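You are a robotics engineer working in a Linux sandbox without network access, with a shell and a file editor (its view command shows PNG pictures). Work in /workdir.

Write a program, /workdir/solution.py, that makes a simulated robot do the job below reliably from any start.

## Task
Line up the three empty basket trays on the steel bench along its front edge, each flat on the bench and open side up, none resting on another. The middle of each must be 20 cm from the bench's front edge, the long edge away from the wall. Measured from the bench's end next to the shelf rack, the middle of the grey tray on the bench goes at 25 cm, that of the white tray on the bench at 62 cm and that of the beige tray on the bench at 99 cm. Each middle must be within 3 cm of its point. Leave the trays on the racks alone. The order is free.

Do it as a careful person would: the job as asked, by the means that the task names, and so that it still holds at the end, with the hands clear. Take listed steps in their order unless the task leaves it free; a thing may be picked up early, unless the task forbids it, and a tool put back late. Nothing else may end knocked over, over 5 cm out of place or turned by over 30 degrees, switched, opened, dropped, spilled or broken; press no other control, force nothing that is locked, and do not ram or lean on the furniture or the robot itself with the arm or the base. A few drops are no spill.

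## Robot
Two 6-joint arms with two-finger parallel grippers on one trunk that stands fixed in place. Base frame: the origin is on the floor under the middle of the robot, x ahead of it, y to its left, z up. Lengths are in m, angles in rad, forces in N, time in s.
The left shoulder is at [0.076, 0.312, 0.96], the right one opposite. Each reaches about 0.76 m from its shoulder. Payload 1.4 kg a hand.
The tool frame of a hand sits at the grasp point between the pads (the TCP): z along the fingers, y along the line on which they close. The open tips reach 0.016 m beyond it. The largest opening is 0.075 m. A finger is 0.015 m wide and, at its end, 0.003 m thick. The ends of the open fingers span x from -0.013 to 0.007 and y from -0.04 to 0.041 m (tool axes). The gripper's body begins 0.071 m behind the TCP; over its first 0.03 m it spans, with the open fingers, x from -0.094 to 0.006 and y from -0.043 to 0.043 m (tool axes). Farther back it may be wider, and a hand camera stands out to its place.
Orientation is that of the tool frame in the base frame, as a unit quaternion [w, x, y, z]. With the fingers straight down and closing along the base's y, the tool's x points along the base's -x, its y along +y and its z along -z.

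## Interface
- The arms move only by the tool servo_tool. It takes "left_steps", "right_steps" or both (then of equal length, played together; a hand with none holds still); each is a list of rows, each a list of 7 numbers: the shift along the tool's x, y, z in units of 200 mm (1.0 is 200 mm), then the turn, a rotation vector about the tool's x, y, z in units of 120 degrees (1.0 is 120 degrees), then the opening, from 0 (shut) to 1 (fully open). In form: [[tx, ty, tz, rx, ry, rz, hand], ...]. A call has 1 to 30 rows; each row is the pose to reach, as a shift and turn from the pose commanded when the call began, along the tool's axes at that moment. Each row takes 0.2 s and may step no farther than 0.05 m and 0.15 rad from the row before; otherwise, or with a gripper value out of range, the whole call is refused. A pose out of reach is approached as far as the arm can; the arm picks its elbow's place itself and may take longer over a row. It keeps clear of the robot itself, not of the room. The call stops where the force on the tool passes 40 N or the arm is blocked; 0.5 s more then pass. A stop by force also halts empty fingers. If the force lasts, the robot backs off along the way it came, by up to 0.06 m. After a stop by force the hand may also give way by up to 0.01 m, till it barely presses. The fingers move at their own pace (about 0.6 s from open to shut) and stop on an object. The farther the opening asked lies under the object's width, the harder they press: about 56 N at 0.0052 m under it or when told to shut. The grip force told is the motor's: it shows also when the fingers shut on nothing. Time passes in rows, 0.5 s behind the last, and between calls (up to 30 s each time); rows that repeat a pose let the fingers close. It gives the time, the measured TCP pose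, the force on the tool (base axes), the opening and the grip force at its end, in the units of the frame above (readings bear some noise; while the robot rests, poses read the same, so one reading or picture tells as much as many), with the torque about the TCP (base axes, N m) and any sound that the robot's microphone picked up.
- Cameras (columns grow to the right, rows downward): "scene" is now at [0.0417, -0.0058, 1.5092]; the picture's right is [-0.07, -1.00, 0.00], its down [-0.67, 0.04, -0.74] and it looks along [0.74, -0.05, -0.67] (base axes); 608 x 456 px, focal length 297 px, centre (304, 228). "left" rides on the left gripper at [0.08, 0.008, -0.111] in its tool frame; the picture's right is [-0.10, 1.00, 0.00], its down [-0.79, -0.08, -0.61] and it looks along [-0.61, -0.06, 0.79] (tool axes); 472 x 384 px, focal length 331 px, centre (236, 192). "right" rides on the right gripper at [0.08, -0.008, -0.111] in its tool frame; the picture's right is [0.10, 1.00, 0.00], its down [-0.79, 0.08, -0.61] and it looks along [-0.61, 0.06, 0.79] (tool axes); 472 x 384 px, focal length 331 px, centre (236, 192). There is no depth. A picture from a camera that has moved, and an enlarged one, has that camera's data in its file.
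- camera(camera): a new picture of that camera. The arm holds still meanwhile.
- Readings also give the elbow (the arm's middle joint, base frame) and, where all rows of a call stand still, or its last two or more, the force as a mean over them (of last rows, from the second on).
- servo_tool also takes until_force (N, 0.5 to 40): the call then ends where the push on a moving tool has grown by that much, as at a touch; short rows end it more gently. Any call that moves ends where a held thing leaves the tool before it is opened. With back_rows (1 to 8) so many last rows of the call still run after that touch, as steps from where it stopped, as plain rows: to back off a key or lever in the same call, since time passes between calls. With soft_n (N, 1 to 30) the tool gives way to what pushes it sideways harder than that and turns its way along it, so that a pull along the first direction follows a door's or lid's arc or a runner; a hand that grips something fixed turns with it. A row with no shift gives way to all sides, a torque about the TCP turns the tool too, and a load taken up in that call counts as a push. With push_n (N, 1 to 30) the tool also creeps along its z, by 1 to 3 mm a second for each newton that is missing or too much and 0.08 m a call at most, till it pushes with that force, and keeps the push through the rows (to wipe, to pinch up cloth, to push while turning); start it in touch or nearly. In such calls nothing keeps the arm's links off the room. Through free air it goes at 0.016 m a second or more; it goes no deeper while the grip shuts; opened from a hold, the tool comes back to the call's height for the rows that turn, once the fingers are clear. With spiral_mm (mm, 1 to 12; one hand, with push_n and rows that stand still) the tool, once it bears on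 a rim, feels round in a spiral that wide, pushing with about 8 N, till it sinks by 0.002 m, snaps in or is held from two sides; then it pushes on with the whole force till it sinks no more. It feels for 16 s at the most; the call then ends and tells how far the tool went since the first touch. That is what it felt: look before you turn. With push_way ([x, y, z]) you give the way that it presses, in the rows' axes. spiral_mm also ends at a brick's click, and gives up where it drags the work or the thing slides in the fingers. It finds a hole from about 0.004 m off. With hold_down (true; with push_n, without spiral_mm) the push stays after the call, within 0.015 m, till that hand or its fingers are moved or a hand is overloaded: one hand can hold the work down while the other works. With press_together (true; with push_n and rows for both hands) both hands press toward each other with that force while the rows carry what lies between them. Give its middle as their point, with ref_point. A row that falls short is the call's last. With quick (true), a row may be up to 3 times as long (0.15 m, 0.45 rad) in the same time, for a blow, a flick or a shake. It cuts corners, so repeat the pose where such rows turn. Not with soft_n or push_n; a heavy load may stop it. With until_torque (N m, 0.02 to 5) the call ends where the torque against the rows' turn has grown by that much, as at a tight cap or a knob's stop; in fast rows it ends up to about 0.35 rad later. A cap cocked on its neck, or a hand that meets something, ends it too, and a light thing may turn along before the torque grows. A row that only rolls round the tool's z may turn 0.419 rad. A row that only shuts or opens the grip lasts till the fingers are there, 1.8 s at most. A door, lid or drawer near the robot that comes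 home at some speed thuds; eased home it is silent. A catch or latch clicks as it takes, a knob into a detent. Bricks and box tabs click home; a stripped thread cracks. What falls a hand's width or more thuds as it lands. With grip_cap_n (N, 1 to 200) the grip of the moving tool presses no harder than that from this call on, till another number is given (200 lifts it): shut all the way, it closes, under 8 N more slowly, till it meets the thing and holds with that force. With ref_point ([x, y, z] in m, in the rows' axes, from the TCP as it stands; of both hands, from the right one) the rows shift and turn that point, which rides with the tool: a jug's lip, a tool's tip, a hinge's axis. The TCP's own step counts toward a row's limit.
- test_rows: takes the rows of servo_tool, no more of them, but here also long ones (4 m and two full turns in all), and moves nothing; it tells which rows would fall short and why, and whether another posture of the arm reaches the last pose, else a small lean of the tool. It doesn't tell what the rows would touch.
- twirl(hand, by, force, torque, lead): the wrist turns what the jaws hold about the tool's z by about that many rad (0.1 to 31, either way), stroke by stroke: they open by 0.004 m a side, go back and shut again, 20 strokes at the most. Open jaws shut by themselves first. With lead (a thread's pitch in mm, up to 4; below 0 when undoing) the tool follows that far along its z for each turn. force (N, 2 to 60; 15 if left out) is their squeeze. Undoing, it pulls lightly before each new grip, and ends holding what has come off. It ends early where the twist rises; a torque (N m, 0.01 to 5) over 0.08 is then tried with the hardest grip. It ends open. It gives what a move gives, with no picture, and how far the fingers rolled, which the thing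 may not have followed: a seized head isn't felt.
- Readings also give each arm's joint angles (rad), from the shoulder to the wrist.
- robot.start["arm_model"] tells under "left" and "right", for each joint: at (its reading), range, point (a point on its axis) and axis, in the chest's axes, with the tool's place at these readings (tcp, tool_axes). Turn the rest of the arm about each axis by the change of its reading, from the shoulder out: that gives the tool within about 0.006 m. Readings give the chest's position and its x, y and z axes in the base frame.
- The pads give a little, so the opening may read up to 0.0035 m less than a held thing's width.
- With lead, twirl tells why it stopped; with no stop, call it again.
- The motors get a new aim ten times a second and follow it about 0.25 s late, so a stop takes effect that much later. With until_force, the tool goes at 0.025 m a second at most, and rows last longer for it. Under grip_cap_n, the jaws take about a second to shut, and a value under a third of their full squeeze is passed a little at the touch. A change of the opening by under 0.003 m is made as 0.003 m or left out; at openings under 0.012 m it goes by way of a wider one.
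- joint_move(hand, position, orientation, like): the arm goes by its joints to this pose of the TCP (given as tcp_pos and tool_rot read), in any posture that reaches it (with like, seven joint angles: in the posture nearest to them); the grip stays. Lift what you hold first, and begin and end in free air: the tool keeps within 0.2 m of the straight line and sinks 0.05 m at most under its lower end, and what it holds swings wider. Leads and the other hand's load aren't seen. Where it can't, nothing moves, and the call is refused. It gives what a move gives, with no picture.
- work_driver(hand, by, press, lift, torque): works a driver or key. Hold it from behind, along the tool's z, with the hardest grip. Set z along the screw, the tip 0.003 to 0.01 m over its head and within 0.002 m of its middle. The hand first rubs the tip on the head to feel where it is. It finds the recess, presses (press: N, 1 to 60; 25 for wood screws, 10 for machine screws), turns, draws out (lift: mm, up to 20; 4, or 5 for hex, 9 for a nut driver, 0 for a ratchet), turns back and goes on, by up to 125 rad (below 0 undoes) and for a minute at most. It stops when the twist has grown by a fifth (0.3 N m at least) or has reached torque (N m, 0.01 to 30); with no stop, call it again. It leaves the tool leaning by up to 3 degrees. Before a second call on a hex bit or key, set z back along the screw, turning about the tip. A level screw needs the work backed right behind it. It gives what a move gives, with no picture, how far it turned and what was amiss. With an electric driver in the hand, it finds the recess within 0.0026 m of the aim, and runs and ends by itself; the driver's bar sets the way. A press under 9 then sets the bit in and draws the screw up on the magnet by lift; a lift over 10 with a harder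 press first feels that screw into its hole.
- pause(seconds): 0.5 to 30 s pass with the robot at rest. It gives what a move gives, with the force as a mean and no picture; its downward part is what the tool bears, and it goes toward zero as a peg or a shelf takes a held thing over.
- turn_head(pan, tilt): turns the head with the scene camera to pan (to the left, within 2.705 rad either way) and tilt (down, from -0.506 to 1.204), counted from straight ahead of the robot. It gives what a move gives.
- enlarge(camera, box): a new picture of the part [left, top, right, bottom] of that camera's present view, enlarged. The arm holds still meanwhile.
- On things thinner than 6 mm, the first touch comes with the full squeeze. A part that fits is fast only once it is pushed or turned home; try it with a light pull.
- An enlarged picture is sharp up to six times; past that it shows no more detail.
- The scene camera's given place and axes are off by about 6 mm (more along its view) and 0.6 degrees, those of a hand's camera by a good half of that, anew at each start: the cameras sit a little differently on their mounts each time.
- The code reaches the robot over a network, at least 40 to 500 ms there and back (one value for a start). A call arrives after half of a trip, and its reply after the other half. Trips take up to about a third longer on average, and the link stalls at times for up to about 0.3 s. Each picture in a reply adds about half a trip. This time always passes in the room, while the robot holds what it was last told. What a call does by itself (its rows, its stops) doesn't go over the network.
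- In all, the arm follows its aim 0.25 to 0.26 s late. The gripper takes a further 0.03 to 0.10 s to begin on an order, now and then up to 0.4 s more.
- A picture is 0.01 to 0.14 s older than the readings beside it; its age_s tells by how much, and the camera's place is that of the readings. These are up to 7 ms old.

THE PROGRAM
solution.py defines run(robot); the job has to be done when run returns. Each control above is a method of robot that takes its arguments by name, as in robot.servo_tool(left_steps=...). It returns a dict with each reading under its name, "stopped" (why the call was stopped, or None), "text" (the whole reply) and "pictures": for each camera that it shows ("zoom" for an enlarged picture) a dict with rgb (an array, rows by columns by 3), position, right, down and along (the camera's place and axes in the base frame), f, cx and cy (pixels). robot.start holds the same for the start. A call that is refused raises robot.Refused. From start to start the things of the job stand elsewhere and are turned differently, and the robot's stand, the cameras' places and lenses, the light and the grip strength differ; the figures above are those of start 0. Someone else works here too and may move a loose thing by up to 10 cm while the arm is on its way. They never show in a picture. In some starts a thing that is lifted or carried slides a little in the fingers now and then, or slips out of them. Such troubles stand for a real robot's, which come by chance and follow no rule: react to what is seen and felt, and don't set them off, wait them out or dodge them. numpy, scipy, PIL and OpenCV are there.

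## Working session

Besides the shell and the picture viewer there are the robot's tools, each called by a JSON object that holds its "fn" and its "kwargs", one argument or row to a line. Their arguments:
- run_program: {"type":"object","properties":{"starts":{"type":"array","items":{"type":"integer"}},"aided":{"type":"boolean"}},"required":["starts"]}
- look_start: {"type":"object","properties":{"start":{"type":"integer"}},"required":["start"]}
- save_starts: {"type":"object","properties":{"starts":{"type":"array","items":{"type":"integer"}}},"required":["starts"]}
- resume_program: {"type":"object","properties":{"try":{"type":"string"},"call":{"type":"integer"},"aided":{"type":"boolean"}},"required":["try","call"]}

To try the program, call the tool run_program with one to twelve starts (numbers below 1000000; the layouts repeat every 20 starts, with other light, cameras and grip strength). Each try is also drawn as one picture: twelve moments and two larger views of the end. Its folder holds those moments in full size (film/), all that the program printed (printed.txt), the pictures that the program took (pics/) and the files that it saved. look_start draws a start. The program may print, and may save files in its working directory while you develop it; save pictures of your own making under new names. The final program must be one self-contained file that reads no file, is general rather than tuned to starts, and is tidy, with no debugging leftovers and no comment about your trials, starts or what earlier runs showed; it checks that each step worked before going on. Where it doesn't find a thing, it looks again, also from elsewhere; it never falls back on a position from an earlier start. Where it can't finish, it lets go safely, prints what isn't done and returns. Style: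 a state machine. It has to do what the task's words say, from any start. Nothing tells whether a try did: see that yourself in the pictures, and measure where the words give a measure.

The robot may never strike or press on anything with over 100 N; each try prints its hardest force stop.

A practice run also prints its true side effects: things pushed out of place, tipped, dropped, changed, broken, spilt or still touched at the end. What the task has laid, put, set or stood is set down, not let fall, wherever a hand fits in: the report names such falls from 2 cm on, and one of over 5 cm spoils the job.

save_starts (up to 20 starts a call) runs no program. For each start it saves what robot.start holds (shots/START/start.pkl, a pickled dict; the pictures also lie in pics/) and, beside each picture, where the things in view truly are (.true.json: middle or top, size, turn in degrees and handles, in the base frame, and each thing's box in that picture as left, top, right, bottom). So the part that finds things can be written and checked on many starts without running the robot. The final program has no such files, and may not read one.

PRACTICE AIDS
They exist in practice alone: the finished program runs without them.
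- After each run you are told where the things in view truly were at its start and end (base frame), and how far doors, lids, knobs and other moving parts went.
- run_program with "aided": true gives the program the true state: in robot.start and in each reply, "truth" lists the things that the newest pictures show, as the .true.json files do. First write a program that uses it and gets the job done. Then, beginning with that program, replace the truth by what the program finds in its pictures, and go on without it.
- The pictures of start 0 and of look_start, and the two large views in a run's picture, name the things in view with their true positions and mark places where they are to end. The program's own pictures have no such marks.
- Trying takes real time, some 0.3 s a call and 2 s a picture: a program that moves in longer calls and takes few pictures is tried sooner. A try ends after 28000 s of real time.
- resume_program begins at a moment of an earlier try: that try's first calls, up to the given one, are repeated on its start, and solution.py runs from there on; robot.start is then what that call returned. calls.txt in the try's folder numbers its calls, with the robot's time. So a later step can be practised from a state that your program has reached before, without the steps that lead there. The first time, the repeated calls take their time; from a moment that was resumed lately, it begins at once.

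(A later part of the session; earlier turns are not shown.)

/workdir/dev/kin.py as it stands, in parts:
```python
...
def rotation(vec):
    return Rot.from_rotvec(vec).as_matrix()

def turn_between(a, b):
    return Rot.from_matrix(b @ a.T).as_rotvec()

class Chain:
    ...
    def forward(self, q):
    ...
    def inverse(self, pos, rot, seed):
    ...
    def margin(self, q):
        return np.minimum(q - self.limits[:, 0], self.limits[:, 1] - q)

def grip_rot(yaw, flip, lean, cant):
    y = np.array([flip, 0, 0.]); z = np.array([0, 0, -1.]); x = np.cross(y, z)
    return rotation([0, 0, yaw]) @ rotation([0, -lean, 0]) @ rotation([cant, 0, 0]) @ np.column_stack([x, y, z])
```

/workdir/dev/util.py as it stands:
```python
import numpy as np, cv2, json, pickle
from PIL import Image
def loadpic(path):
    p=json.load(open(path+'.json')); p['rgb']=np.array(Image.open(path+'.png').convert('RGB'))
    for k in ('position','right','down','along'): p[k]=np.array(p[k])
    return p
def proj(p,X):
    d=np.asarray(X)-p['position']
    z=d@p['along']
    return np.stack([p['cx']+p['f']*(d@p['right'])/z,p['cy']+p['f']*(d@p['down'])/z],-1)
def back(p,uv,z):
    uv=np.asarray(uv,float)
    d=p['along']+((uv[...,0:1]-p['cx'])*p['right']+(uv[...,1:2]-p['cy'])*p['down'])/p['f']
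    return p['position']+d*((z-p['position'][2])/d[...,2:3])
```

{"fn": "run_program", "kwargs": {
  "starts": [0,1,2,3,6,9,10,15,18,19],
  "aided": true
}}

```text
start 0: the program ran to its end; ended at 15 s after 9 calls; force stops 0; side effects: none; picture: runs/003_start0/film.png
truly, at the start (base frame, m): basket tray middle [0.576, 0.53, 0.978], turned 5.0 degrees; stocking bench top top [0.773, -0.127, 0.94], turned -90.0 degrees; basket tray middle [0.573, -0.341, 0.978], turned -5.0 degrees; basket tray middle [0.626, 0.084, 0.978], turned 0.0 degrees
truly, at the end (base frame, m): basket tray middle [0.576, 0.53, 0.978], turned 5.0 degrees; stocking bench top top [0.773, -0.127, 0.94], turned -90.0 degrees; basket tray middle [0.573, -0.341, 0.978], turned -5.0 degrees; basket tray middle [0.626, 0.084, 0.978], turned 0.0 degrees
time_s: 4.0
left_tcp_pos: [0.0936, 0.5731, 1.0063]
left_tool_rot: [0.05, -0.659, 0.749, 0.045]
left_wrist_force: [1.9, 4.3, 1.5]
left_wrist_torque: [0.02, 0.06, -0.02]
left_finger_gap: 0.075
left_grasp_force: 0.0
left_joint angles: [-1.447, 0.061, 0.0, 1.644, 1.304, 1.573, -0.003]
left_elbow: [0.0639, 0.3362, 1.2239]
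right_tcp_pos: [0.0933, -0.5719, 1.0096]
right_tool_rot: [0.053, 0.658, 0.75, -0.048]
right_wrist_force: [0.4, 0.5, 0.4]
right_wrist_torque: [0.02, 0.01, 0.04]
right_finger_gap: 0.075
right_grasp_force: 0.1
right_joint angles: [-1.447, 0.049, 0.0, 1.642, 1.307, 1.574, -0.007]
right_elbow: [0.064, -0.3331, 1.2241]
left joints allow a turn about the tool's z of: [2.094, -2.094]
right joints allow a turn about the tool's z of: [2.094, -2.094]
chest position: [0.0, -0.0, 0.9601]
chest axes: [[1.0, 0.0, 0.0], [0.0, 1.0, 0.0], [0.0, 0.0, 1.0]]
head pan, tilt: [-0.066, 0.737]

start 1: the program ran to its end; ended at 12 s after 9 calls; force stops 0; side effects: none; picture: runs/003_start1/film.png
truly, at the start (base frame, m): basket tray middle [0.58, 0.311, 0.978], turned 5.0 degrees; stocking bench top top [0.773, -0.377, 0.94], turned -90.0 degrees; basket tray middle [0.601, -0.557, 0.978], turned -5.0 degrees; basket tray middle [0.624, -0.133, 0.978], turned 0.0 degrees
truly, at the end (base frame, m): basket tray middle [0.58, 0.311, 0.978], turned 5.0 degrees; stocking bench top top [0.773, -0.377, 0.94], turned -90.0 degrees; basket tray middle [0.601, -0.557, 0.978], turned -5.0 degrees; basket tray middle [0.624, -0.133, 0.978], turned 0.0 degrees
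time_s: 3.9
left_tcp_pos: [0.0923, 0.574, 1.0066]
left_tool_rot: [0.051, -0.661, 0.747, 0.048]
left_wrist_force: [0.3, 0.1, -0.1]
left_wrist_torque: [-0.05, 0.03, 0.04]
left_finger_gap: 0.075
left_grasp_force: 0.0
left_joint angles: [-1.45, 0.058, 0.0, 1.646, 1.299, 1.574, -0.002]
left_elbow: [0.0639, 0.335, 1.224]
right_tcp_pos: [0.0945, -0.5724, 1.0102]
right_tool_rot: [0.056, 0.658, 0.749, -0.049]
right_wrist_force: [1.0, -1.4, 1.8]
right_wrist_torque: [0.02, 0.04, 0.03]
right_finger_gap: 0.075
right_grasp_force: 0.1
right_joint angles: [-1.445, 0.044, 0.0, 1.646, 1.302, 1.571, -0.003]
right_elbow: [0.0641, -0.331, 1.2241]
left joints allow a turn about the tool's z of: [2.094, -2.094]
right joints allow a turn about the tool's z of: [2.094, -2.094]
chest position: [0.0, 0.0002, 0.9599]
chest axes: [[1.0, 0.0, 0.0], [0.0, 1.0, 0.0], [0.0, 0.0, 1.0]]
head pan, tilt: [0.073, 0.843]

start 2: the program ran to its end; ended at 11 s after 9 calls; force stops 0; side effects: none; picture: runs/003_start2/film.png
truly, at the start (base frame, m): basket tray middle [0.6, 0.486, 0.978], turned 5.0 degrees; stocking bench top top [0.773, -0.127, 0.94], turned -90.0 degrees; basket tray middle [0.598, -0.297, 0.978], turned -5.0 degrees; basket tray middle [0.622, 0.113, 0.978], turned 0.0 degrees
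truly, at the end (base frame, m): basket tray middle [0.6, 0.486, 0.978], turned 5.0 degrees; stocking bench top top [0.773, -0.127, 0.94], turned -90.0 degrees; basket tray middle [0.598, -0.297, 0.978], turned -5.0 degrees; basket tray middle [0.622, 0.113, 0.978], turned 0.0 degrees
time_s: 3.8
left_tcp_pos: [0.0923, 0.5724, 1.0095]
left_tool_rot: [0.054, -0.658, 0.749, 0.048]
left_wrist_force: [0.3, 0.4, 1.3]
left_wrist_torque: [0.0, 0.07, -0.08]
left_finger_gap: 0.075
left_grasp_force: 0.0
left_joint angles: [-1.45, 0.047, 0.0, 1.646, 1.304, 1.571, -0.009]
left_elbow: [0.0639, 0.3321, 1.2239]
right_tcp_pos: [0.0943, -0.5721, 1.01]
right_tool_rot: [0.055, 0.656, 0.751, -0.049]
right_wrist_force: [1.2, -1.2, 1.2]
right_wrist_torque: [0.04, 0.02, 0.0]
right_finger_gap: 0.075
right_grasp_force: 0.1
right_joint angles: [-1.443, 0.045, 0.0, 1.646, 1.304, 1.573, -0.007]
right_elbow: [0.064, -0.332, 1.2238]
left joints allow a turn about the tool's z of: [2.094, -2.094]
right joints allow a turn about the tool's z of: [2.094, -2.094]
chest position: [-0.0, 0.0001, 0.9599]
chest axes: [[1.0, 0.0, 0.0], [0.0, 1.0, 0.0], [0.0, 0.0, 1.0]]
head pan, tilt: [-0.056, 1.026]

start 3: the program ran to its end; ended at 12 s after 9 calls; force stops 0; side effects: none; picture: runs/003_start3/film.png
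truly, at the start (base frame, m): basket tray middle [0.595, 0.328, 0.978], turned 5.0 degrees; stocking bench top top [0.773, -0.327, 0.94], turned -90.0 degrees; basket tray middle [0.58, -0.42, 0.978], turned -5.0 degrees; basket tray middle [0.614, -0.096, 0.978], turned 0.0 degrees
truly, at the end (base frame, m): basket tray middle [0.595, 0.328, 0.978], turned 5.0 degrees; stocking bench top top [0.773, -0.327, 0.94], turned -90.0 degrees; basket tray middle [0.58, -0.42, 0.978], turned -5.0 degrees; basket tray middle [0.614, -0.096, 0.978], turned 0.0 degrees
time_s: 3.9
left_tcp_pos: [0.0927, 0.5729, 1.0087]
left_tool_rot: [0.049, -0.661, 0.747, 0.047]
left_wrist_force: [1.2, 2.1, 1.5]
left_wrist_torque: [-0.03, 0.06, 0.11]
left_finger_gap: 0.075
left_grasp_force: 0.1
left_joint angles: [-1.449, 0.058, 0.0, 1.637, 1.309, 1.576, 0.0]
left_elbow: [0.0642, 0.335, 1.2241]
right_tcp_pos: [0.0932, -0.5717, 1.011]
right_tool_rot: [0.055, 0.658, 0.749, -0.051]
right_wrist_force: [1.3, -4.1, 3.4]
right_wrist_torque: [0.03, 0.04, -0.01]
right_finger_gap: 0.075
right_grasp_force: 0.1
right_joint angles: [-1.447, 0.042, 0.0, 1.644, 1.306, 1.573, -0.007]
right_elbow: [0.0639, -0.3311, 1.2241]
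left joints allow a turn about the tool's z of: [2.094, -2.094]
right joints allow a turn about the tool's z of: [2.094, -2.094]
chest position: [0.0001, 0.0, 0.96]
chest axes: [[1.0, 0.0, 0.0], [0.0, 1.0, 0.0], [0.0, 0.0, 1.0]]
head pan, tilt: [0.051, 0.958]

start 6: the program ran to its end; ended at 10 s after 9 calls; force stops 0; side effects: none; picture: runs/003_start6/film.png
truly, at the start (base frame, m): basket tray middle [0.625, 0.413, 0.978], turned 5.0 degrees; stocking bench top top [0.823, -0.277, 0.94], turned -90.0 degrees; basket tray middle [0.666, -0.374, 0.978], turned -5.0 degrees; basket tray middle [0.644, -0.037, 0.978], turned 0.0 degrees
truly, at the end (base frame, m): basket tray middle [0.625, 0.413, 0.978], turned 5.0 degrees; stocking bench top top [0.823, -0.277, 0.94], turned -90.0 degrees; basket tray middle [0.666, -0.374, 0.978], turned -5.0 degrees; basket tray middle [0.644, -0.037, 0.978], turned 0.0 degrees
time_s: 3.8
left_tcp_pos: [0.0939, 0.5738, 1.0073]
left_tool_rot: [0.048, -0.659, 0.75, 0.046]
left_wrist_force: [1.5, 6.0, 3.5]
left_wrist_torque: [-0.05, 0.04, -0.05]
left_finger_gap: 0.075
left_grasp_force: 0.0
left_joint angles: [-1.443, 0.065, 0.0, 1.635, 1.309, 1.576, -0.003]
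left_elbow: [0.0651, 0.3369, 1.2228]
right_tcp_pos: [0.0937, -0.5724, 1.0106]
right_tool_rot: [0.055, 0.658, 0.749, -0.05]
right_wrist_force: [2.0, -3.7, 2.6]
right_wrist_torque: [0.08, 0.03, 0.01]
right_finger_gap: 0.075
right_grasp_force: 0.0
right_joint angles: [-1.447, 0.045, 0.0, 1.642, 1.306, 1.573, -0.003]
right_elbow: [0.0641, -0.332, 1.2239]
left joints allow a turn about the tool's z of: [2.094, -2.094]
right joints allow a turn about the tool's z of: [2.094, -2.094]
chest position: [-0.0, 0.0, 0.9599]
chest axes: [[1.0, 0.0, 0.0], [0.0, 1.0, 0.0], [0.0, 0.0, 1.0]]
head pan, tilt: [0.129, 0.862]

start 9: the program ran to its end; ended at 11 s after 9 calls; force stops 0; side effects: none; picture: runs/003_start9/film.png
truly, at the start (base frame, m): basket tray middle [0.629, 0.372, 0.978], turned 5.0 degrees; stocking bench top top [0.823, -0.177, 0.94], turned -90.0 degrees; basket tray middle [0.662, -0.367, 0.978], turned -5.0 degrees; basket tray middle [0.674, 0.037, 0.978], turned 0.0 degrees; top drawer unit drawer middle [0.625, 0.22, 0.753], slid to 0.0 (shut 0.0, open 0.465)
truly, at the end (base frame, m): basket tray middle [0.629, 0.372, 0.978], turned 5.0 degrees; stocking bench top top [0.823, -0.177, 0.94], turned -90.0 degrees; basket tray middle [0.662, -0.367, 0.978], turned -5.0 degrees; basket tray middle [0.674, 0.037, 0.978], turned 0.0 degrees
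truly, parts that move: top drawer unit drawer slides from 0 (shut) to 465 (open) mm: 0 at the start, 0 to 0 on the way, 0 at the end
time_s: 3.8
left_tcp_pos: [0.0932, 0.5729, 1.0109]
left_tool_rot: [0.054, -0.659, 0.749, 0.05]
left_wrist_force: [1.8, -3.3, -1.0]
left_wrist_torque: [0.02, 0.06, 0.05]
left_finger_gap: 0.075
left_grasp_force: 0.2
left_joint angles: [-1.445, 0.051, 0.0, 1.635, 1.309, 1.576, -0.003]
left_elbow: [0.0641, 0.3329, 1.224]
right_tcp_pos: [0.0944, -0.5726, 1.0094]
right_tool_rot: [0.054, 0.658, 0.749, -0.049]
right_wrist_force: [1.9, 3.0, -1.5]
right_wrist_torque: [-0.03, 0.08, 0.07]
right_finger_gap: 0.075
right_grasp_force: 0.1
right_joint angles: [-1.445, 0.047, 0.0, 1.646, 1.302, 1.571, -0.003]
right_elbow: [0.0641, -0.332, 1.2238]
left joints allow a turn about the tool's z of: [2.094, -2.094]
right joints allow a turn about the tool's z of: [2.094, -2.094]
chest position: [0.0, 0.0001, 0.9601]
chest axes: [[1.0, 0.0, 0.0], [0.0, 1.0, 0.0], [0.0, 0.0, 1.0]]
head pan, tilt: [-0.04, 0.771]

start 10: the program ran to its end; ended at 13 s after 9 calls; force stops 0; side effects: none; picture: runs/003_start10/film.png
truly, at the start (base frame, m): basket tray middle [0.582, 0.175, 0.978], turned 5.0 degrees; stocking bench top top [0.773, -0.377, 0.94], turned -90.0 degrees; basket tray middle [0.548, -0.604, 0.978], turned -5.0 degrees; basket tray middle [0.592, -0.162, 0.978], turned 0.0 degrees
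truly, at the end (base frame, m): basket tray middle [0.582, 0.175, 0.978], turned 5.0 degrees; stocking bench top top [0.773, -0.377, 0.94], turned -90.0 degrees; basket tray middle [0.548, -0.604, 0.978], turned -5.0 degrees; basket tray middle [0.592, -0.162, 0.978], turned 0.0 degrees
time_s: 3.9
left_tcp_pos: [0.0936, 0.5748, 1.0093]
left_tool_rot: [0.052, -0.659, 0.749, 0.047]
left_wrist_force: [1.8, 3.3, 2.8]
left_wrist_torque: [-0.05, 0.05, 0.05]
left_finger_gap: 0.0749
left_grasp_force: 0.0
left_joint angles: [-1.447, 0.063, 0.0, 1.63, 1.309, 1.571, -0.003]
left_elbow: [0.065, 0.3361, 1.223]
right_tcp_pos: [0.0936, -0.5722, 1.0092]
right_tool_rot: [0.056, 0.658, 0.749, -0.05]
right_wrist_force: [0.3, 0.3, 0.9]
right_wrist_torque: [0.04, 0.01, 0.02]
right_finger_gap: 0.0749
right_grasp_force: 0.1
right_joint angles: [-1.447, 0.044, 0.0, 1.649, 1.299, 1.571, -0.005]
right_elbow: [0.0641, -0.3309, 1.224]
left joints allow a turn about the tool's z of: [2.094, -2.094]
right joints allow a turn about the tool's z of: [2.094, -2.094]
chest position: [-0.0001, 0.0001, 0.9599]
chest axes: [[1.0, 0.0, 0.0], [0.0, 1.0, 0.0], [0.0, 0.0, 1.0]]
head pan, tilt: [-0.094, 1.045]

start 15: the program ran to its end; ended at 11 s after 9 calls; force stops 0; side effects: none; picture: runs/003_start15/film.png
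truly, at the start (base frame, m): basket tray middle [0.602, 0.451, 0.978], turned 5.0 degrees; stocking bench top top [0.773, -0.227, 0.94], turned -90.0 degrees; basket tray middle [0.599, -0.391, 0.978], turned -5.0 degrees; basket tray middle [0.593, 0.003, 0.978], turned 0.0 degrees
truly, at the end (base frame, m): basket tray middle [0.602, 0.451, 0.978], turned 5.0 degrees; stocking bench top top [0.773, -0.227, 0.94], turned -90.0 degrees; basket tray middle [0.599, -0.391, 0.978], turned -5.0 degrees; basket tray middle [0.593, 0.003, 0.978], turned 0.0 degrees
time_s: 3.8
left_tcp_pos: [0.0932, 0.5728, 1.007]
left_tool_rot: [0.051, -0.657, 0.75, 0.047]
left_wrist_force: [1.7, 2.3, 2.6]
left_wrist_torque: [-0.05, 0.01, 0.0]
left_finger_gap: 0.0749
left_grasp_force: 0.1
left_joint angles: [-1.447, 0.056, 0.0, 1.646, 1.302, 1.573, -0.009]
left_elbow: [0.064, 0.334, 1.2241]
right_tcp_pos: [0.0949, -0.5726, 1.0096]
right_tool_rot: [0.054, 0.657, 0.751, -0.047]
right_wrist_force: [-0.5, 1.8, 0.3]
right_wrist_torque: [0.01, 0.08, 0.05]
right_finger_gap: 0.0749
right_grasp_force: 0.2
right_joint angles: [-1.443, 0.051, 0.0, 1.641, 1.307, 1.571, -0.005]
right_elbow: [0.064, -0.3331, 1.2239]
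left joints allow a turn about the tool's z of: [2.094, -2.094]
right joints allow a turn about the tool's z of: [2.094, -2.094]
chest position: [0.0001, 0.0001, 0.9599]
chest axes: [[1.0, 0.0, 0.0], [0.0, 1.0, 0.0], [0.0, 0.0, 1.0]]
head pan, tilt: [-0.023, 0.841]

start 18: the program ran to its end; ended at 10 s after 9 calls; force stops 0; side effects: none; picture: runs/003_start18/film.png
truly, at the start (base frame, m): basket tray middle [0.554, 0.287, 0.978], turned 5.0 degrees; stocking bench top top [0.773, -0.377, 0.94], turned -90.0 degrees; basket tray middle [0.606, -0.471, 0.978], turned -5.0 degrees; basket tray middle [0.597, -0.129, 0.978], turned 0.0 degrees
truly, at the end (base frame, m): basket tray middle [0.554, 0.287, 0.978], turned 5.0 degrees; stocking bench top top [0.773, -0.377, 0.94], turned -90.0 degrees; basket tray middle [0.606, -0.471, 0.978], turned -5.0 degrees; basket tray middle [0.597, -0.129, 0.978], turned 0.0 degrees
time_s: 3.8
left_tcp_pos: [0.0934, 0.5716, 1.01]
left_tool_rot: [0.051, -0.659, 0.749, 0.046]
left_wrist_force: [2.0, 4.4, 2.6]
left_wrist_torque: [0.03, 0.04, 0.04]
left_finger_gap: 0.075
left_grasp_force: 0.0
left_joint angles: [-1.447, 0.054, 0.0, 1.637, 1.316, 1.573, -0.003]
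left_elbow: [0.0642, 0.334, 1.2239]
right_tcp_pos: [0.0945, -0.5724, 1.0115]
right_tool_rot: [0.057, 0.659, 0.749, -0.049]
right_wrist_force: [1.0, -0.9, 0.8]
right_wrist_torque: [0.0, 0.01, 0.04]
right_finger_gap: 0.075
right_grasp_force: 0.0
right_joint angles: [-1.445, 0.045, 0.0, 1.639, 1.307, 1.569, -0.003]
right_elbow: [0.0639, -0.332, 1.2242]
left joints allow a turn about the tool's z of: [2.094, -2.094]
right joints allow a turn about the tool's z of: [2.094, -2.094]
chest position: [-0.0, -0.0, 0.96]
chest axes: [[1.0, 0.0, 0.0], [0.0, 1.0, 0.0], [0.0, 0.0, 1.0]]
head pan, tilt: [0.038, 0.824]

start 19: the program ran to its end; ended at 13 s after 9 calls; force stops 0; side effects: none; picture: runs/003_start19/film.png
truly, at the start (base frame, m): basket tray middle [0.652, 0.343, 0.978], turned 5.0 degrees; stocking bench top top [0.823, -0.277, 0.94], turned -90.0 degrees; basket tray middle [0.66, -0.423, 0.978], turned -5.0 degrees; basket tray middle [0.649, -0.031, 0.978], turned 0.0 degrees
truly, at the end (base frame, m): basket tray middle [0.652, 0.343, 0.978], turned 5.0 degrees; stocking bench top top [0.823, -0.277, 0.94], turned -90.0 degrees; basket tray middle [0.66, -0.423, 0.978], turned -5.0 degrees; basket tray middle [0.649, -0.031, 0.978], turned 0.0 degrees
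time_s: 3.9
left_tcp_pos: [0.0926, 0.5724, 1.0074]
left_tool_rot: [0.049, -0.661, 0.748, 0.046]
left_wrist_force: [2.1, 0.2, 0.4]
left_wrist_torque: [0.01, 0.05, 0.04]
left_finger_gap: 0.0749
left_grasp_force: 0.0
left_joint angles: [-1.449, 0.056, 0.0, 1.644, 1.306, 1.576, -0.002]
left_elbow: [0.064, 0.335, 1.2239]
right_tcp_pos: [0.0938, -0.571, 1.009]
right_tool_rot: [0.055, 0.658, 0.749, -0.048]
right_wrist_force: [0.8, 1.8, -0.1]
right_wrist_torque: [0.01, 0.04, 0.0]
right_finger_gap: 0.0749
right_grasp_force: 0.2
right_joint angles: [-1.447, 0.042, 0.0, 1.651, 1.302, 1.571, -0.005]
right_elbow: [0.064, -0.3309, 1.2239]
left joints allow a turn about the tool's z of: [2.094, -2.094]
right joints allow a turn about the tool's z of: [2.094, -2.094]
chest position: [-0.0, -0.0001, 0.9599]
chest axes: [[1.0, 0.0, 0.0], [0.0, 1.0, 0.0], [0.0, 0.0, 1.0]]
head pan, tilt: [0.166, 0.972]
```

```bash
cd /workdir; python3 - <<'EOF'
import pickle,numpy as np
from PIL import Image
im=Image.new('RGB',(1216,1368))
for j,s in enumerate([0,1,6,10,15,19]):
    log=pickle.load(open(f'runs/003_start{s}/log.pkl','rb'))
    z=[r for n,r in log if n=='zoom']
    im.paste(Image.fromarray(z[0]['pictures']['zoom']['rgb']),((j%2)*608,(j//2)*456))
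im.save('pics/a.png')
print(z[0].keys(), z[0]['pictures']['zoom']['f'])
EOF
```

```text
dict_keys(['stopped', 'text', '2.13 times; it has an f, cx and cy of its own', 'truth', 'pictures']) 521.0
```

View /workdir/pics/a.png

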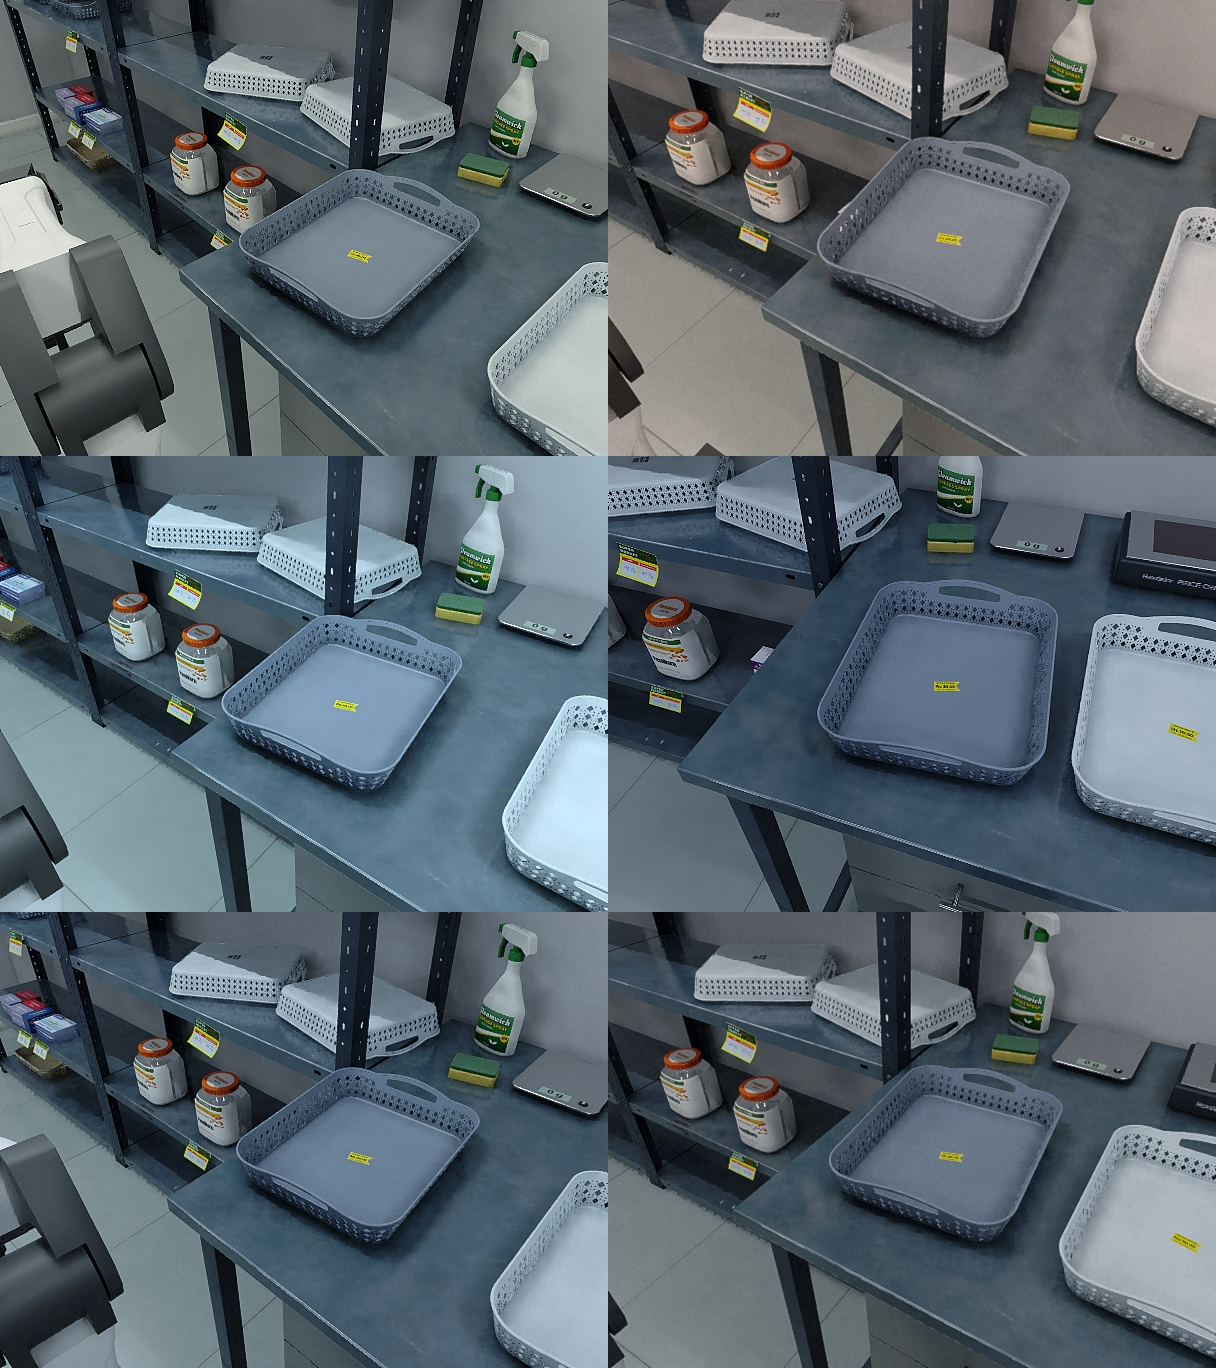

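```bash
cd /workdir; cat > dev/fitmodel.py <<'EOF'
import sys; sys.path.insert(0,'dev')
from util import *
from scipy.optimize import least_squares
from scipy.ndimage import map_coordinates, gaussian_filter
from scipy.spatial.transform import Rotation as Rot
np.set_printoptions(precision=4,suppress=True,linewidth=200)
def rim(m):
    a,b,r,h,hb,w,out,bow=m
    pts=[];nr=[]
    for y in np.linspace(0,1,12,endpoint=False)+1/24:
        yy=y*(b-r); s=max(0,1-(yy/w)**2)
        pts.append([a+out*s,yy,h+hb*s]); nr.append([1,0,0])
    for t in (np.arange(8)+.5)/8*np.pi/2:
        pts.append([a-r+r*np.cos(t),b-r+r*np.sin(t),h]); nr.append([np.cos(t),np.sin(t),0])
    for x in np.linspace(1,0,12,endpoint=False)-1/24:
        pts.append([x*(a-r),b+bow*(1-x*x),h]); nr.append([0,1,0])
    p=np.array(pts); n=np.array(nr,float)
    f=lambda p: np.vstack([p,p[::-1]*[-1,1,1],p*[-1,-1,1],p[::-1]*[1,-1,1]])
    return f(p)
def cam(p,e):
    A=np.column_stack([p['right'],p['down'],p['along']])
    B=A@Rot.from_rotvec(e[3:]).as_matrix()
    return dict(p,position=p['position']+A@e[:3],right=B[:,0],down=B[:,1],along=B[:,2])
def place(P,t):
    c,s=np.cos(t[2]),np.sin(t[2])
    return P@np.array([[c,s,0],[-s,c,0],[0,0,1]])+[t[0],t[1],0.94]
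S=[0,1,2,3,6,9,10,15,18,19]
views=[]
for i,s in enumerate(S):
    log=pickle.load(open(f'runs/003_start{s}/log.pkl','rb'))
    tr=sorted([t for t in log[0][1]['truth'] if t['name']=='basket tray'],key=lambda t:-t['centre'][1])
    for r,t in zip([r for n,r in log if n=='zoom'],tr):
        p=r['pictures']['zoom']; p['L']=gaussian_filter(np.log(p['rgb'].astype(float).mean(2)+10),0.7)
        views.append((i,p,[*t['centre'][:2],np.radians(t['yaw'])]))
m=np.array([0.177,0.147,0.05,0.058,0.017,0.07,0.004,0]); E=np.zeros((len(S),6))
def meas(p,X,R):
    uv=proj(p,X); tg=np.roll(uv,-1,0)-np.roll(uv,1,0); n=np.c_[tg[:,1],-tg[:,0]]; n/=np.linalg.norm(n,axis=1)[:,None]
    if np.mean(np.sum(n*(uv-uv.mean(0)),1))<0: n=-n
    d=np.arange(-R,R+.01,0.25)
    q=uv[:,None]+n[:,None]*d[None,:,None]-0.5
    v=map_coordinates(p['L'],[q[...,1],q[...,0]],order=1,mode='nearest')
    g=v[:,:-4]-v[:,4:]; dd=d[2:-2]
    k=np.argmax(np.minimum(g,0.15)*np.exp(-0.5*(dd/R*1.2)**2)+0.1*g,1)
    return uv+n*dd[k][:,None],n,g[np.arange(len(k)),k]>0.02
for R in (12,9,6,4,3,2.5,2.5,2.5):
    M=[meas(cam(p,E[i]),place(rim(m),t),R) for i,p,t in views]
    def res(x,full=False):
        P=rim(x[:8]); e=x[8:].reshape(-1,6)
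        out=[np.sum((proj(cam(p,e[i]),place(P,t))-u)*n,1)*ok for (i,p,t),(u,n,ok) in zip(views,M)]
        if full: return np.array(out)
        return np.concatenate(out+[(e/([0.005]*3+[0.008]*3)).ravel()*0.5])
    sol=least_squares(res,np.r_[m,E.ravel()],loss='cauchy',f_scale=R/6,x_scale=0.01,max_nfev=15)
    m=sol.x[:8];E=sol.x[8:].reshape(-1,6)
    r=res(sol.x,True)
    print(R,m,np.median(np.abs(r)),np.mean(np.abs(r)<1))
print(np.c_[E[:,:3]*1000,np.degrees(E[:,3:])].round(2))
print(np.median(r,0).reshape(4,32).round(1))
pickle.dump((m,E),open('dev/model.pkl','wb'))
im=Image.new('RGB',(1200,900))
for j,k in enumerate([0,3,4,20]):
    i,p,t=views[k]; uv=proj(cam(p,E[i]),place(rim(m),t)); c=uv.mean(0).astype(int)
    a=cv2.resize(p['rgb'],None,fx=2,fy=2,interpolation=cv2.INTER_CUBIC)
    for u in uv: cv2.circle(a,(int(u[0]*2),int(u[1]*2)),1,(255,0,0),-1)
    im.paste(Image.fromarray(a).crop((c[0]*2-300,c[1]*2-225,c[0]*2+300,c[1]*2+225)),((j%2)*600,(j//2)*450))
im.save('pics/a.png')
EOF
time python3 dev/fitmodel.py
```

```text
12 [0.1791 0.1488 0.0539 0.0558 0.014  0.0774 0.0037 0.0003] 0.30732709615197207 0.8744791666666667
9 [0.1791 0.1488 0.0517 0.0554 0.0141 0.0753 0.0037 0.0002] 0.22773959795997373 0.9721354166666667
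6 [0.1791 0.1488 0.0518 0.0562 0.014  0.0757 0.0038 0.0001] 0.23435560720972898 0.9807291666666667
4 [0.1792 0.1489 0.0518 0.0569 0.014  0.0756 0.0038 0.0001] 0.23959545641135174 0.9875
3 [0.1792 0.1489 0.0519 0.0571 0.014  0.0756 0.0037 0.0001] 0.2378570490123745 0.9955729166666667
2.5 [0.1792 0.1489 0.0518 0.0572 0.014  0.0757 0.0037 0.0001] 0.23388758803879367 0.9966145833333333
2.5 [0.1792 0.1489 0.0518 0.0573 0.014  0.0757 0.0038 0.0001] 0.2424066487947583 0.9973958333333334
2.5 [0.1792 0.1489 0.0518 0.0573 0.014  0.0757 0.0038 0.0001] 0.24216395482812514 0.996875
[[-1.3  -4.25 -6.18 -0.02  0.08 -0.1 ]
 [-2.37 -5.42  3.71 -0.31  0.95  0.18]
 [-2.03  4.19  1.22 -0.32 -0.48  0.08]
 [-6.21  0.56 -4.11 -0.5   0.41 -0.88]
 [ 5.33  1.57  9.09  0.4   0.42  0.52]
 [-3.8   8.2  -0.83 -0.01 -0.67  0.52]
 [-2.48 -2.7   2.87  0.11 -0.36  0.58]
 [-3.84 -0.86  0.08 -0.52 -0.25 -0.75]
 [ 0.28  1.31  4.43  0.31  0.48 -0.74]
 [ 3.12 -2.8   1.14 -0.05 -0.   -0.03]]
[[ 0.  -0.  -0.   0.   0.2  0.   0.1  0.   0.  -0.2  0.   0.   0.   0.   0.   0.   0.   0.   0.  -0.  -0.  -0.  -0.  -0.   0.   0.  -0.   0.  -0.  -0.  -0.  -0. ]
 [-0.  -0.  -0.   0.  -0.   0.  -0.  -0.  -0.  -0.  -0.  -0.   0.   0.  -0.   0.   0.   0.  -0.  -0.  -0.  -0.   0.  -0.  -0.  -0.  -0.  -0.  -0.  -0.   0.  -0. ]
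 [-0.  -0.  -0.  -0.  -0.  -0.  -0.  -0.   0.   0.  -0.  -0.   0.   0.   0.   0.   0.   0.  -0.  -0.  -0.2 -0.  -0.  -0.  -0.  -0.  -0.  -0.  -0.  -0.  -0.  -0. ]
 [-0.  -0.  -0.  -0.  -0.  -0.  -0.  -0.  -0.  -0.  -0.  -0.  -0.   0.   0.   0.   0.   0.   0.  -0.  -0.   0.  -0.2 -0.2  0.   0.   0.   0.   0.   0.  -0.  -0. ]]
real	0m5.927s
user	0m9.220s
sys	0m0.260s
```

View /workdir/pics/a.png

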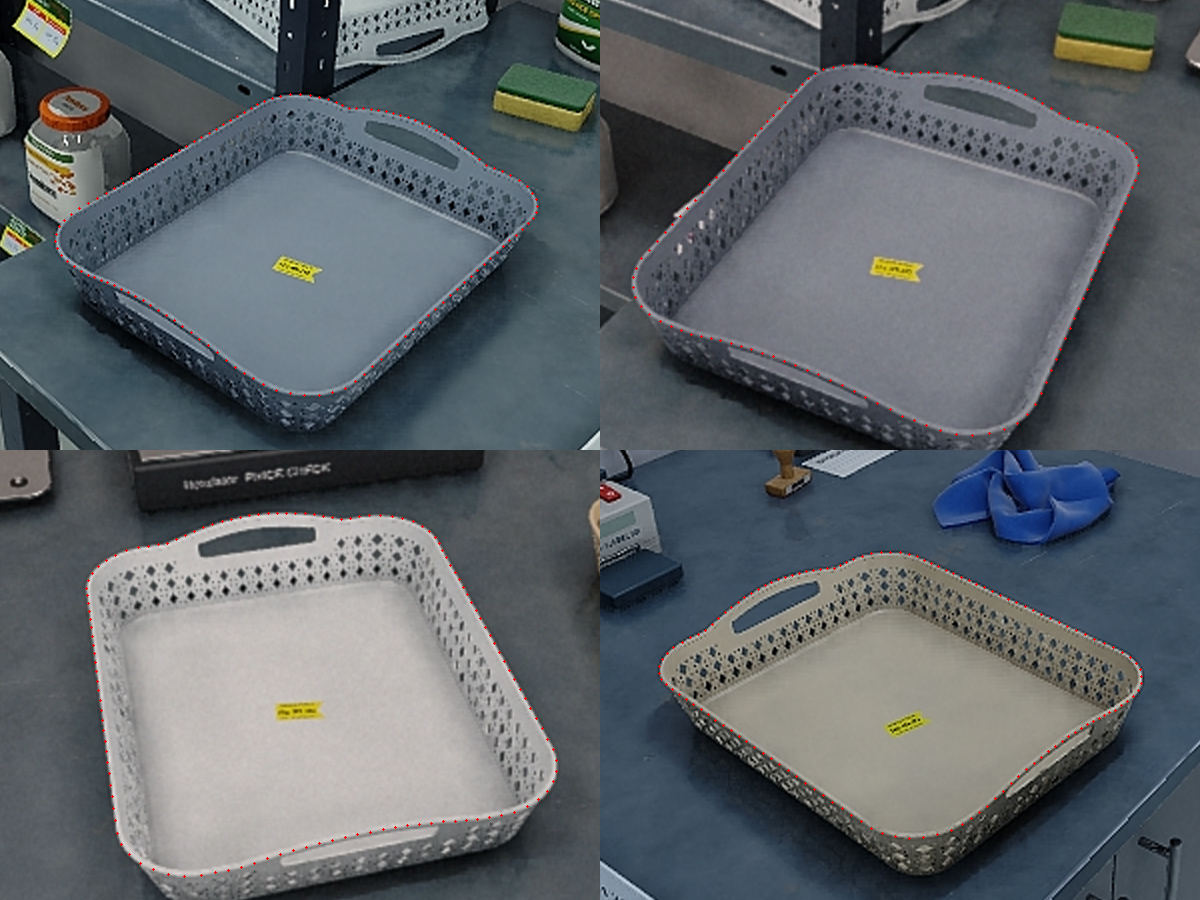

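```bash
cd /workdir; cat > dev/corner.py <<'EOF'
import sys; sys.path.insert(0,'dev')
from util import *
from scipy.spatial.transform import Rotation as Rot
def cam(p,e):
    A=np.column_stack([p['right'],p['down'],p['along']])
    B=A@Rot.from_rotvec(e[3:]).as_matrix()
    return dict(p,position=p['position']+A@e[:3],right=B[:,0],down=B[:,1],along=B[:,2])
m,E=pickle.load(open('dev/model.pkl','rb'))
S=[0,1,2,3,6,9,10,15,18,19]
im=Image.new('RGB',(1200,800))
for i,s in enumerate(S[:8]):
    log=pickle.load(open(f'runs/003_start{s}/log.pkl','rb'))
    b=[t for t in log[0][1]['truth'] if 'bench' in t['name']][0]['top']
    p=cam([r for n,r in log if n=='zoom'][0]['pictures']['zoom'],E[i])
    x0,y0=b[0]-0.45,b[1]+0.85
    X,Y=np.meshgrid(x0+0.3-np.arange(400)*0.001,y0+0.1-np.arange(300)*0.001,indexing='ij')
    uv=proj(p,np.stack([X,Y,0*X+0.94],-1)).astype(np.float32)-0.5
    a=cv2.remap(p['rgb'],uv[...,0],uv[...,1],cv2.INTER_CUBIC)
    a=np.clip(a*1.5,0,255).astype(np.uint8)
    a[300,::10]=(255,0,0); a[::10,100]=(255,0,0)
    im.paste(Image.fromarray(a),((i%4)*300,(i//4)*400))
im.save('pics/a.png')
EOF
python3 dev/corner.py
```

```text
(no output)
```

View /workdir/pics/a.png

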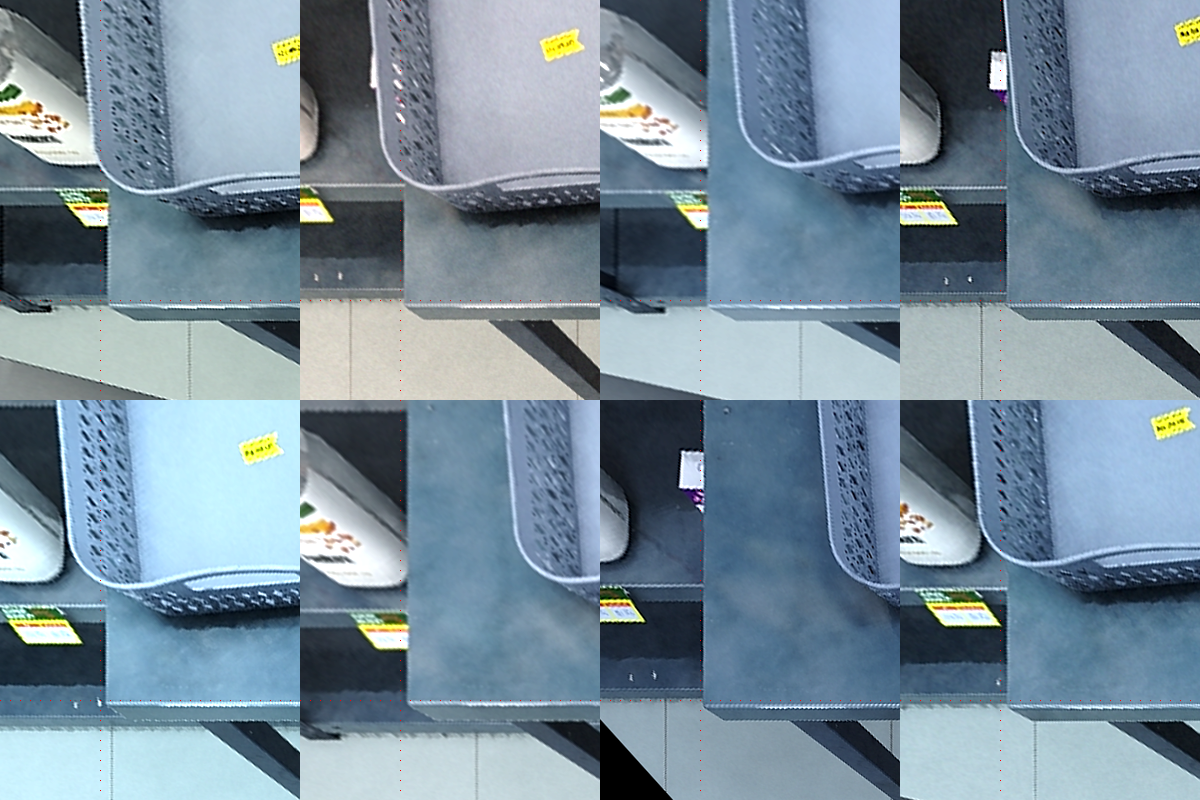

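```bash
cd /workdir; cp dev/kin.py solution.py; cat >> solution.py <<'EOF'

import pickle, itertools
np.set_printoptions(precision=3,suppress=True,linewidth=200)
PARK=np.array([-1.45,-0.15,1.75,1.25,1.57,0.0])
class Arm:
    def __init__(s,robot,side,st):
        s.robot,s.side,s.st=robot,side,st
        s.c=Chain(robot.start['arm_model'][side],np.array(robot.start['chest position']))
    @property
    def q(s): return np.array(s.st[s.side+'_joint angles'])[s.c.used]
    @property
    def pose(s):
        q=s.st[s.side+'_tool_rot']
        return np.array(s.st[s.side+'_tcp_pos']), Rot.from_quat([q[1],q[2],q[3],q[0]]).as_matrix()
    def send(s,poses,p0,R0,g,**kw):
        rows=[[*(R0.T@(p-p0)/0.2),*(Rot.from_matrix(R0.T@R).as_rotvec()/np.radians(120)),g] for p,R in poses]
        r=s.robot.servo_tool(**{s.side+'_steps':rows},**kw); s.st.update(r)
        if r['stopped']: print('STOP',r['stopped'])
        if 'reach' in r['text'] or 'sound' in r['text']: print([l for l in r['text'].split('\n') if 'reach' in l or 'sound' in l])
    def swing(s,q1,g):
        q0=s.q; n=int(min(30,max(3,np.abs(q1-q0).sum()/0.11)))
        s.send([s.c.forward(q0+(q1-q0)*k/n)[:2] for k in range(1,n+1)],*s.c.forward(q0)[:2],g)
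    def line(s,p1,R1,g,step=0.015,**kw):
        p0,R0=s.pose; w=turn_between(R0,R1); n=int(max(2,np.linalg.norm(p1-p0)/step+1,np.linalg.norm(w)/0.08+1))
        s.send([(p0+(p1-p0)*k/n,rotation(w*k/n)@R0) for k in range(1,n+1)],p0,R0,g,**kw)
    def hand(s,g,**kw):
        s.send([s.pose],*s.pose,g,**kw)

def run(robot):
    st=dict(robot.start); log=[]
    arms={h:Arm(robot,h,st) for h in ('left','right')}
    for a in arms.values(): a.swing(PARK,0.8)
    b=[t for t in robot.start['truth'] if 'bench' in t['name']][0]['top']
    trays=sorted([t for t in robot.start['truth'] if t['name']=='basket tray'],key=lambda t:-t['centre'][1])
    def look(tag,c,a):
        r=robot.enlarge(camera='scene',box=box); log.append((tag,r,dict(st)))
        t=min([t for t in r['truth'] if t['name']=='basket tray'],key=lambda t:np.linalg.norm(np.array(t['centre'][:2])-c[:2]))
        print(' ',tag,t['centre'],t['yaw'],t['tilt'],t['foot_top_z'],'tcp',a.pose[0],'F',st[a.side+'_wrist_force'],'gap',st[a.side+'_finger_gap'],st[a.side+'_grasp_force'])
    k=robot.start['pictures']['scene']['f']/520
    box=[round(304-304*k),round(228-228*k),round(304+304*k),round(228+228*k)]
    for t,dy in zip(trays,(0.6,0.23,-0.14)):
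        c=np.array([*t['centre'][:2],0.94]); yaw=np.radians(t['yaw']); goal=np.array([b[0]-0.25,b[1]+dy,0.94])
        a=arms['left' if c[1]+goal[1]>0 else 'right']; sg=1 if a.side=='left' else -1
        cands=sorted(itertools.product((0,-0.04,0.04,-0.085,0.085),(1,-1),(12,16,20,25,30),(0,10,-10,20,-20)),key=lambda v:abs(v[0])*100+(v[2]-12)*2+abs(v[3])*0.2)
        for off,flip,lean,cant in cands:
            h=0.06+0.016*max(0,1-(off/0.076)**2)-0.018
            loc=np.array([-(0.174+(h-0.06)*0.23),off,h])
            p0=c+rotation([0,0,yaw])@loc; p1=goal+loc
            R0=grip_rot(yaw,flip,np.radians(lean),np.radians(cant)); R1=grip_rot(0,flip,np.radians(lean),np.radians(cant))
            H0=rotation([0,-0.15,0])@R0; H1=rotation([0,-0.15,0])@R1
            q=np.array([-sg*np.arctan2(p0[1]-0.3*sg,p0[0]-0.06),0.3,1.6,1.0,1.57,-1.3*flip*sg]); qs=[]
            for p,R in ((p0-0.085*R0[:,2],H0),(p0,R0),(p1,R1),(p1-0.085*R1[:,2],H1)):
                q=a.c.inverse(p,R,q)
                if q is None or a.c.margin(q).min()<0.07: break
                qs.append(q)
            else: break
        else: print('no plan'); continue
        print(a.side,off,flip,lean,cant,'goal',goal,'p0',p0,'p1',p1)
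        d=(c+goal)/2-[0.09,0,1.5]
        robot.turn_head(pan=float(np.arctan2(d[1],d[0])),tilt=float(np.arctan2(-d[2],np.hypot(d[0],d[1]))))
        a.swing(qs[0],0.8); look('hover',c,a)
        a.line(p0-0.04*R0[:,2],R0,0.8); a.line(p0,R0,0.8,until_force=20); look('down',c,a)
        a.hand(0); look('shut',c,a)
        p,R=a.pose
        a.line(p+p1-p0,R1@R0.T@R,0); look('slid',goal,a)
        a.hand(0.6); look('open',goal,a)
        a.line(p1-0.04*R1[:,2],R1,0.6);a.line(p1-0.085*R1[:,2],H1,0.6); a.swing(PARK,0.8)
    pickle.dump(log,open('log.pkl','wb'))
EOF
```

```text
(no output)
```

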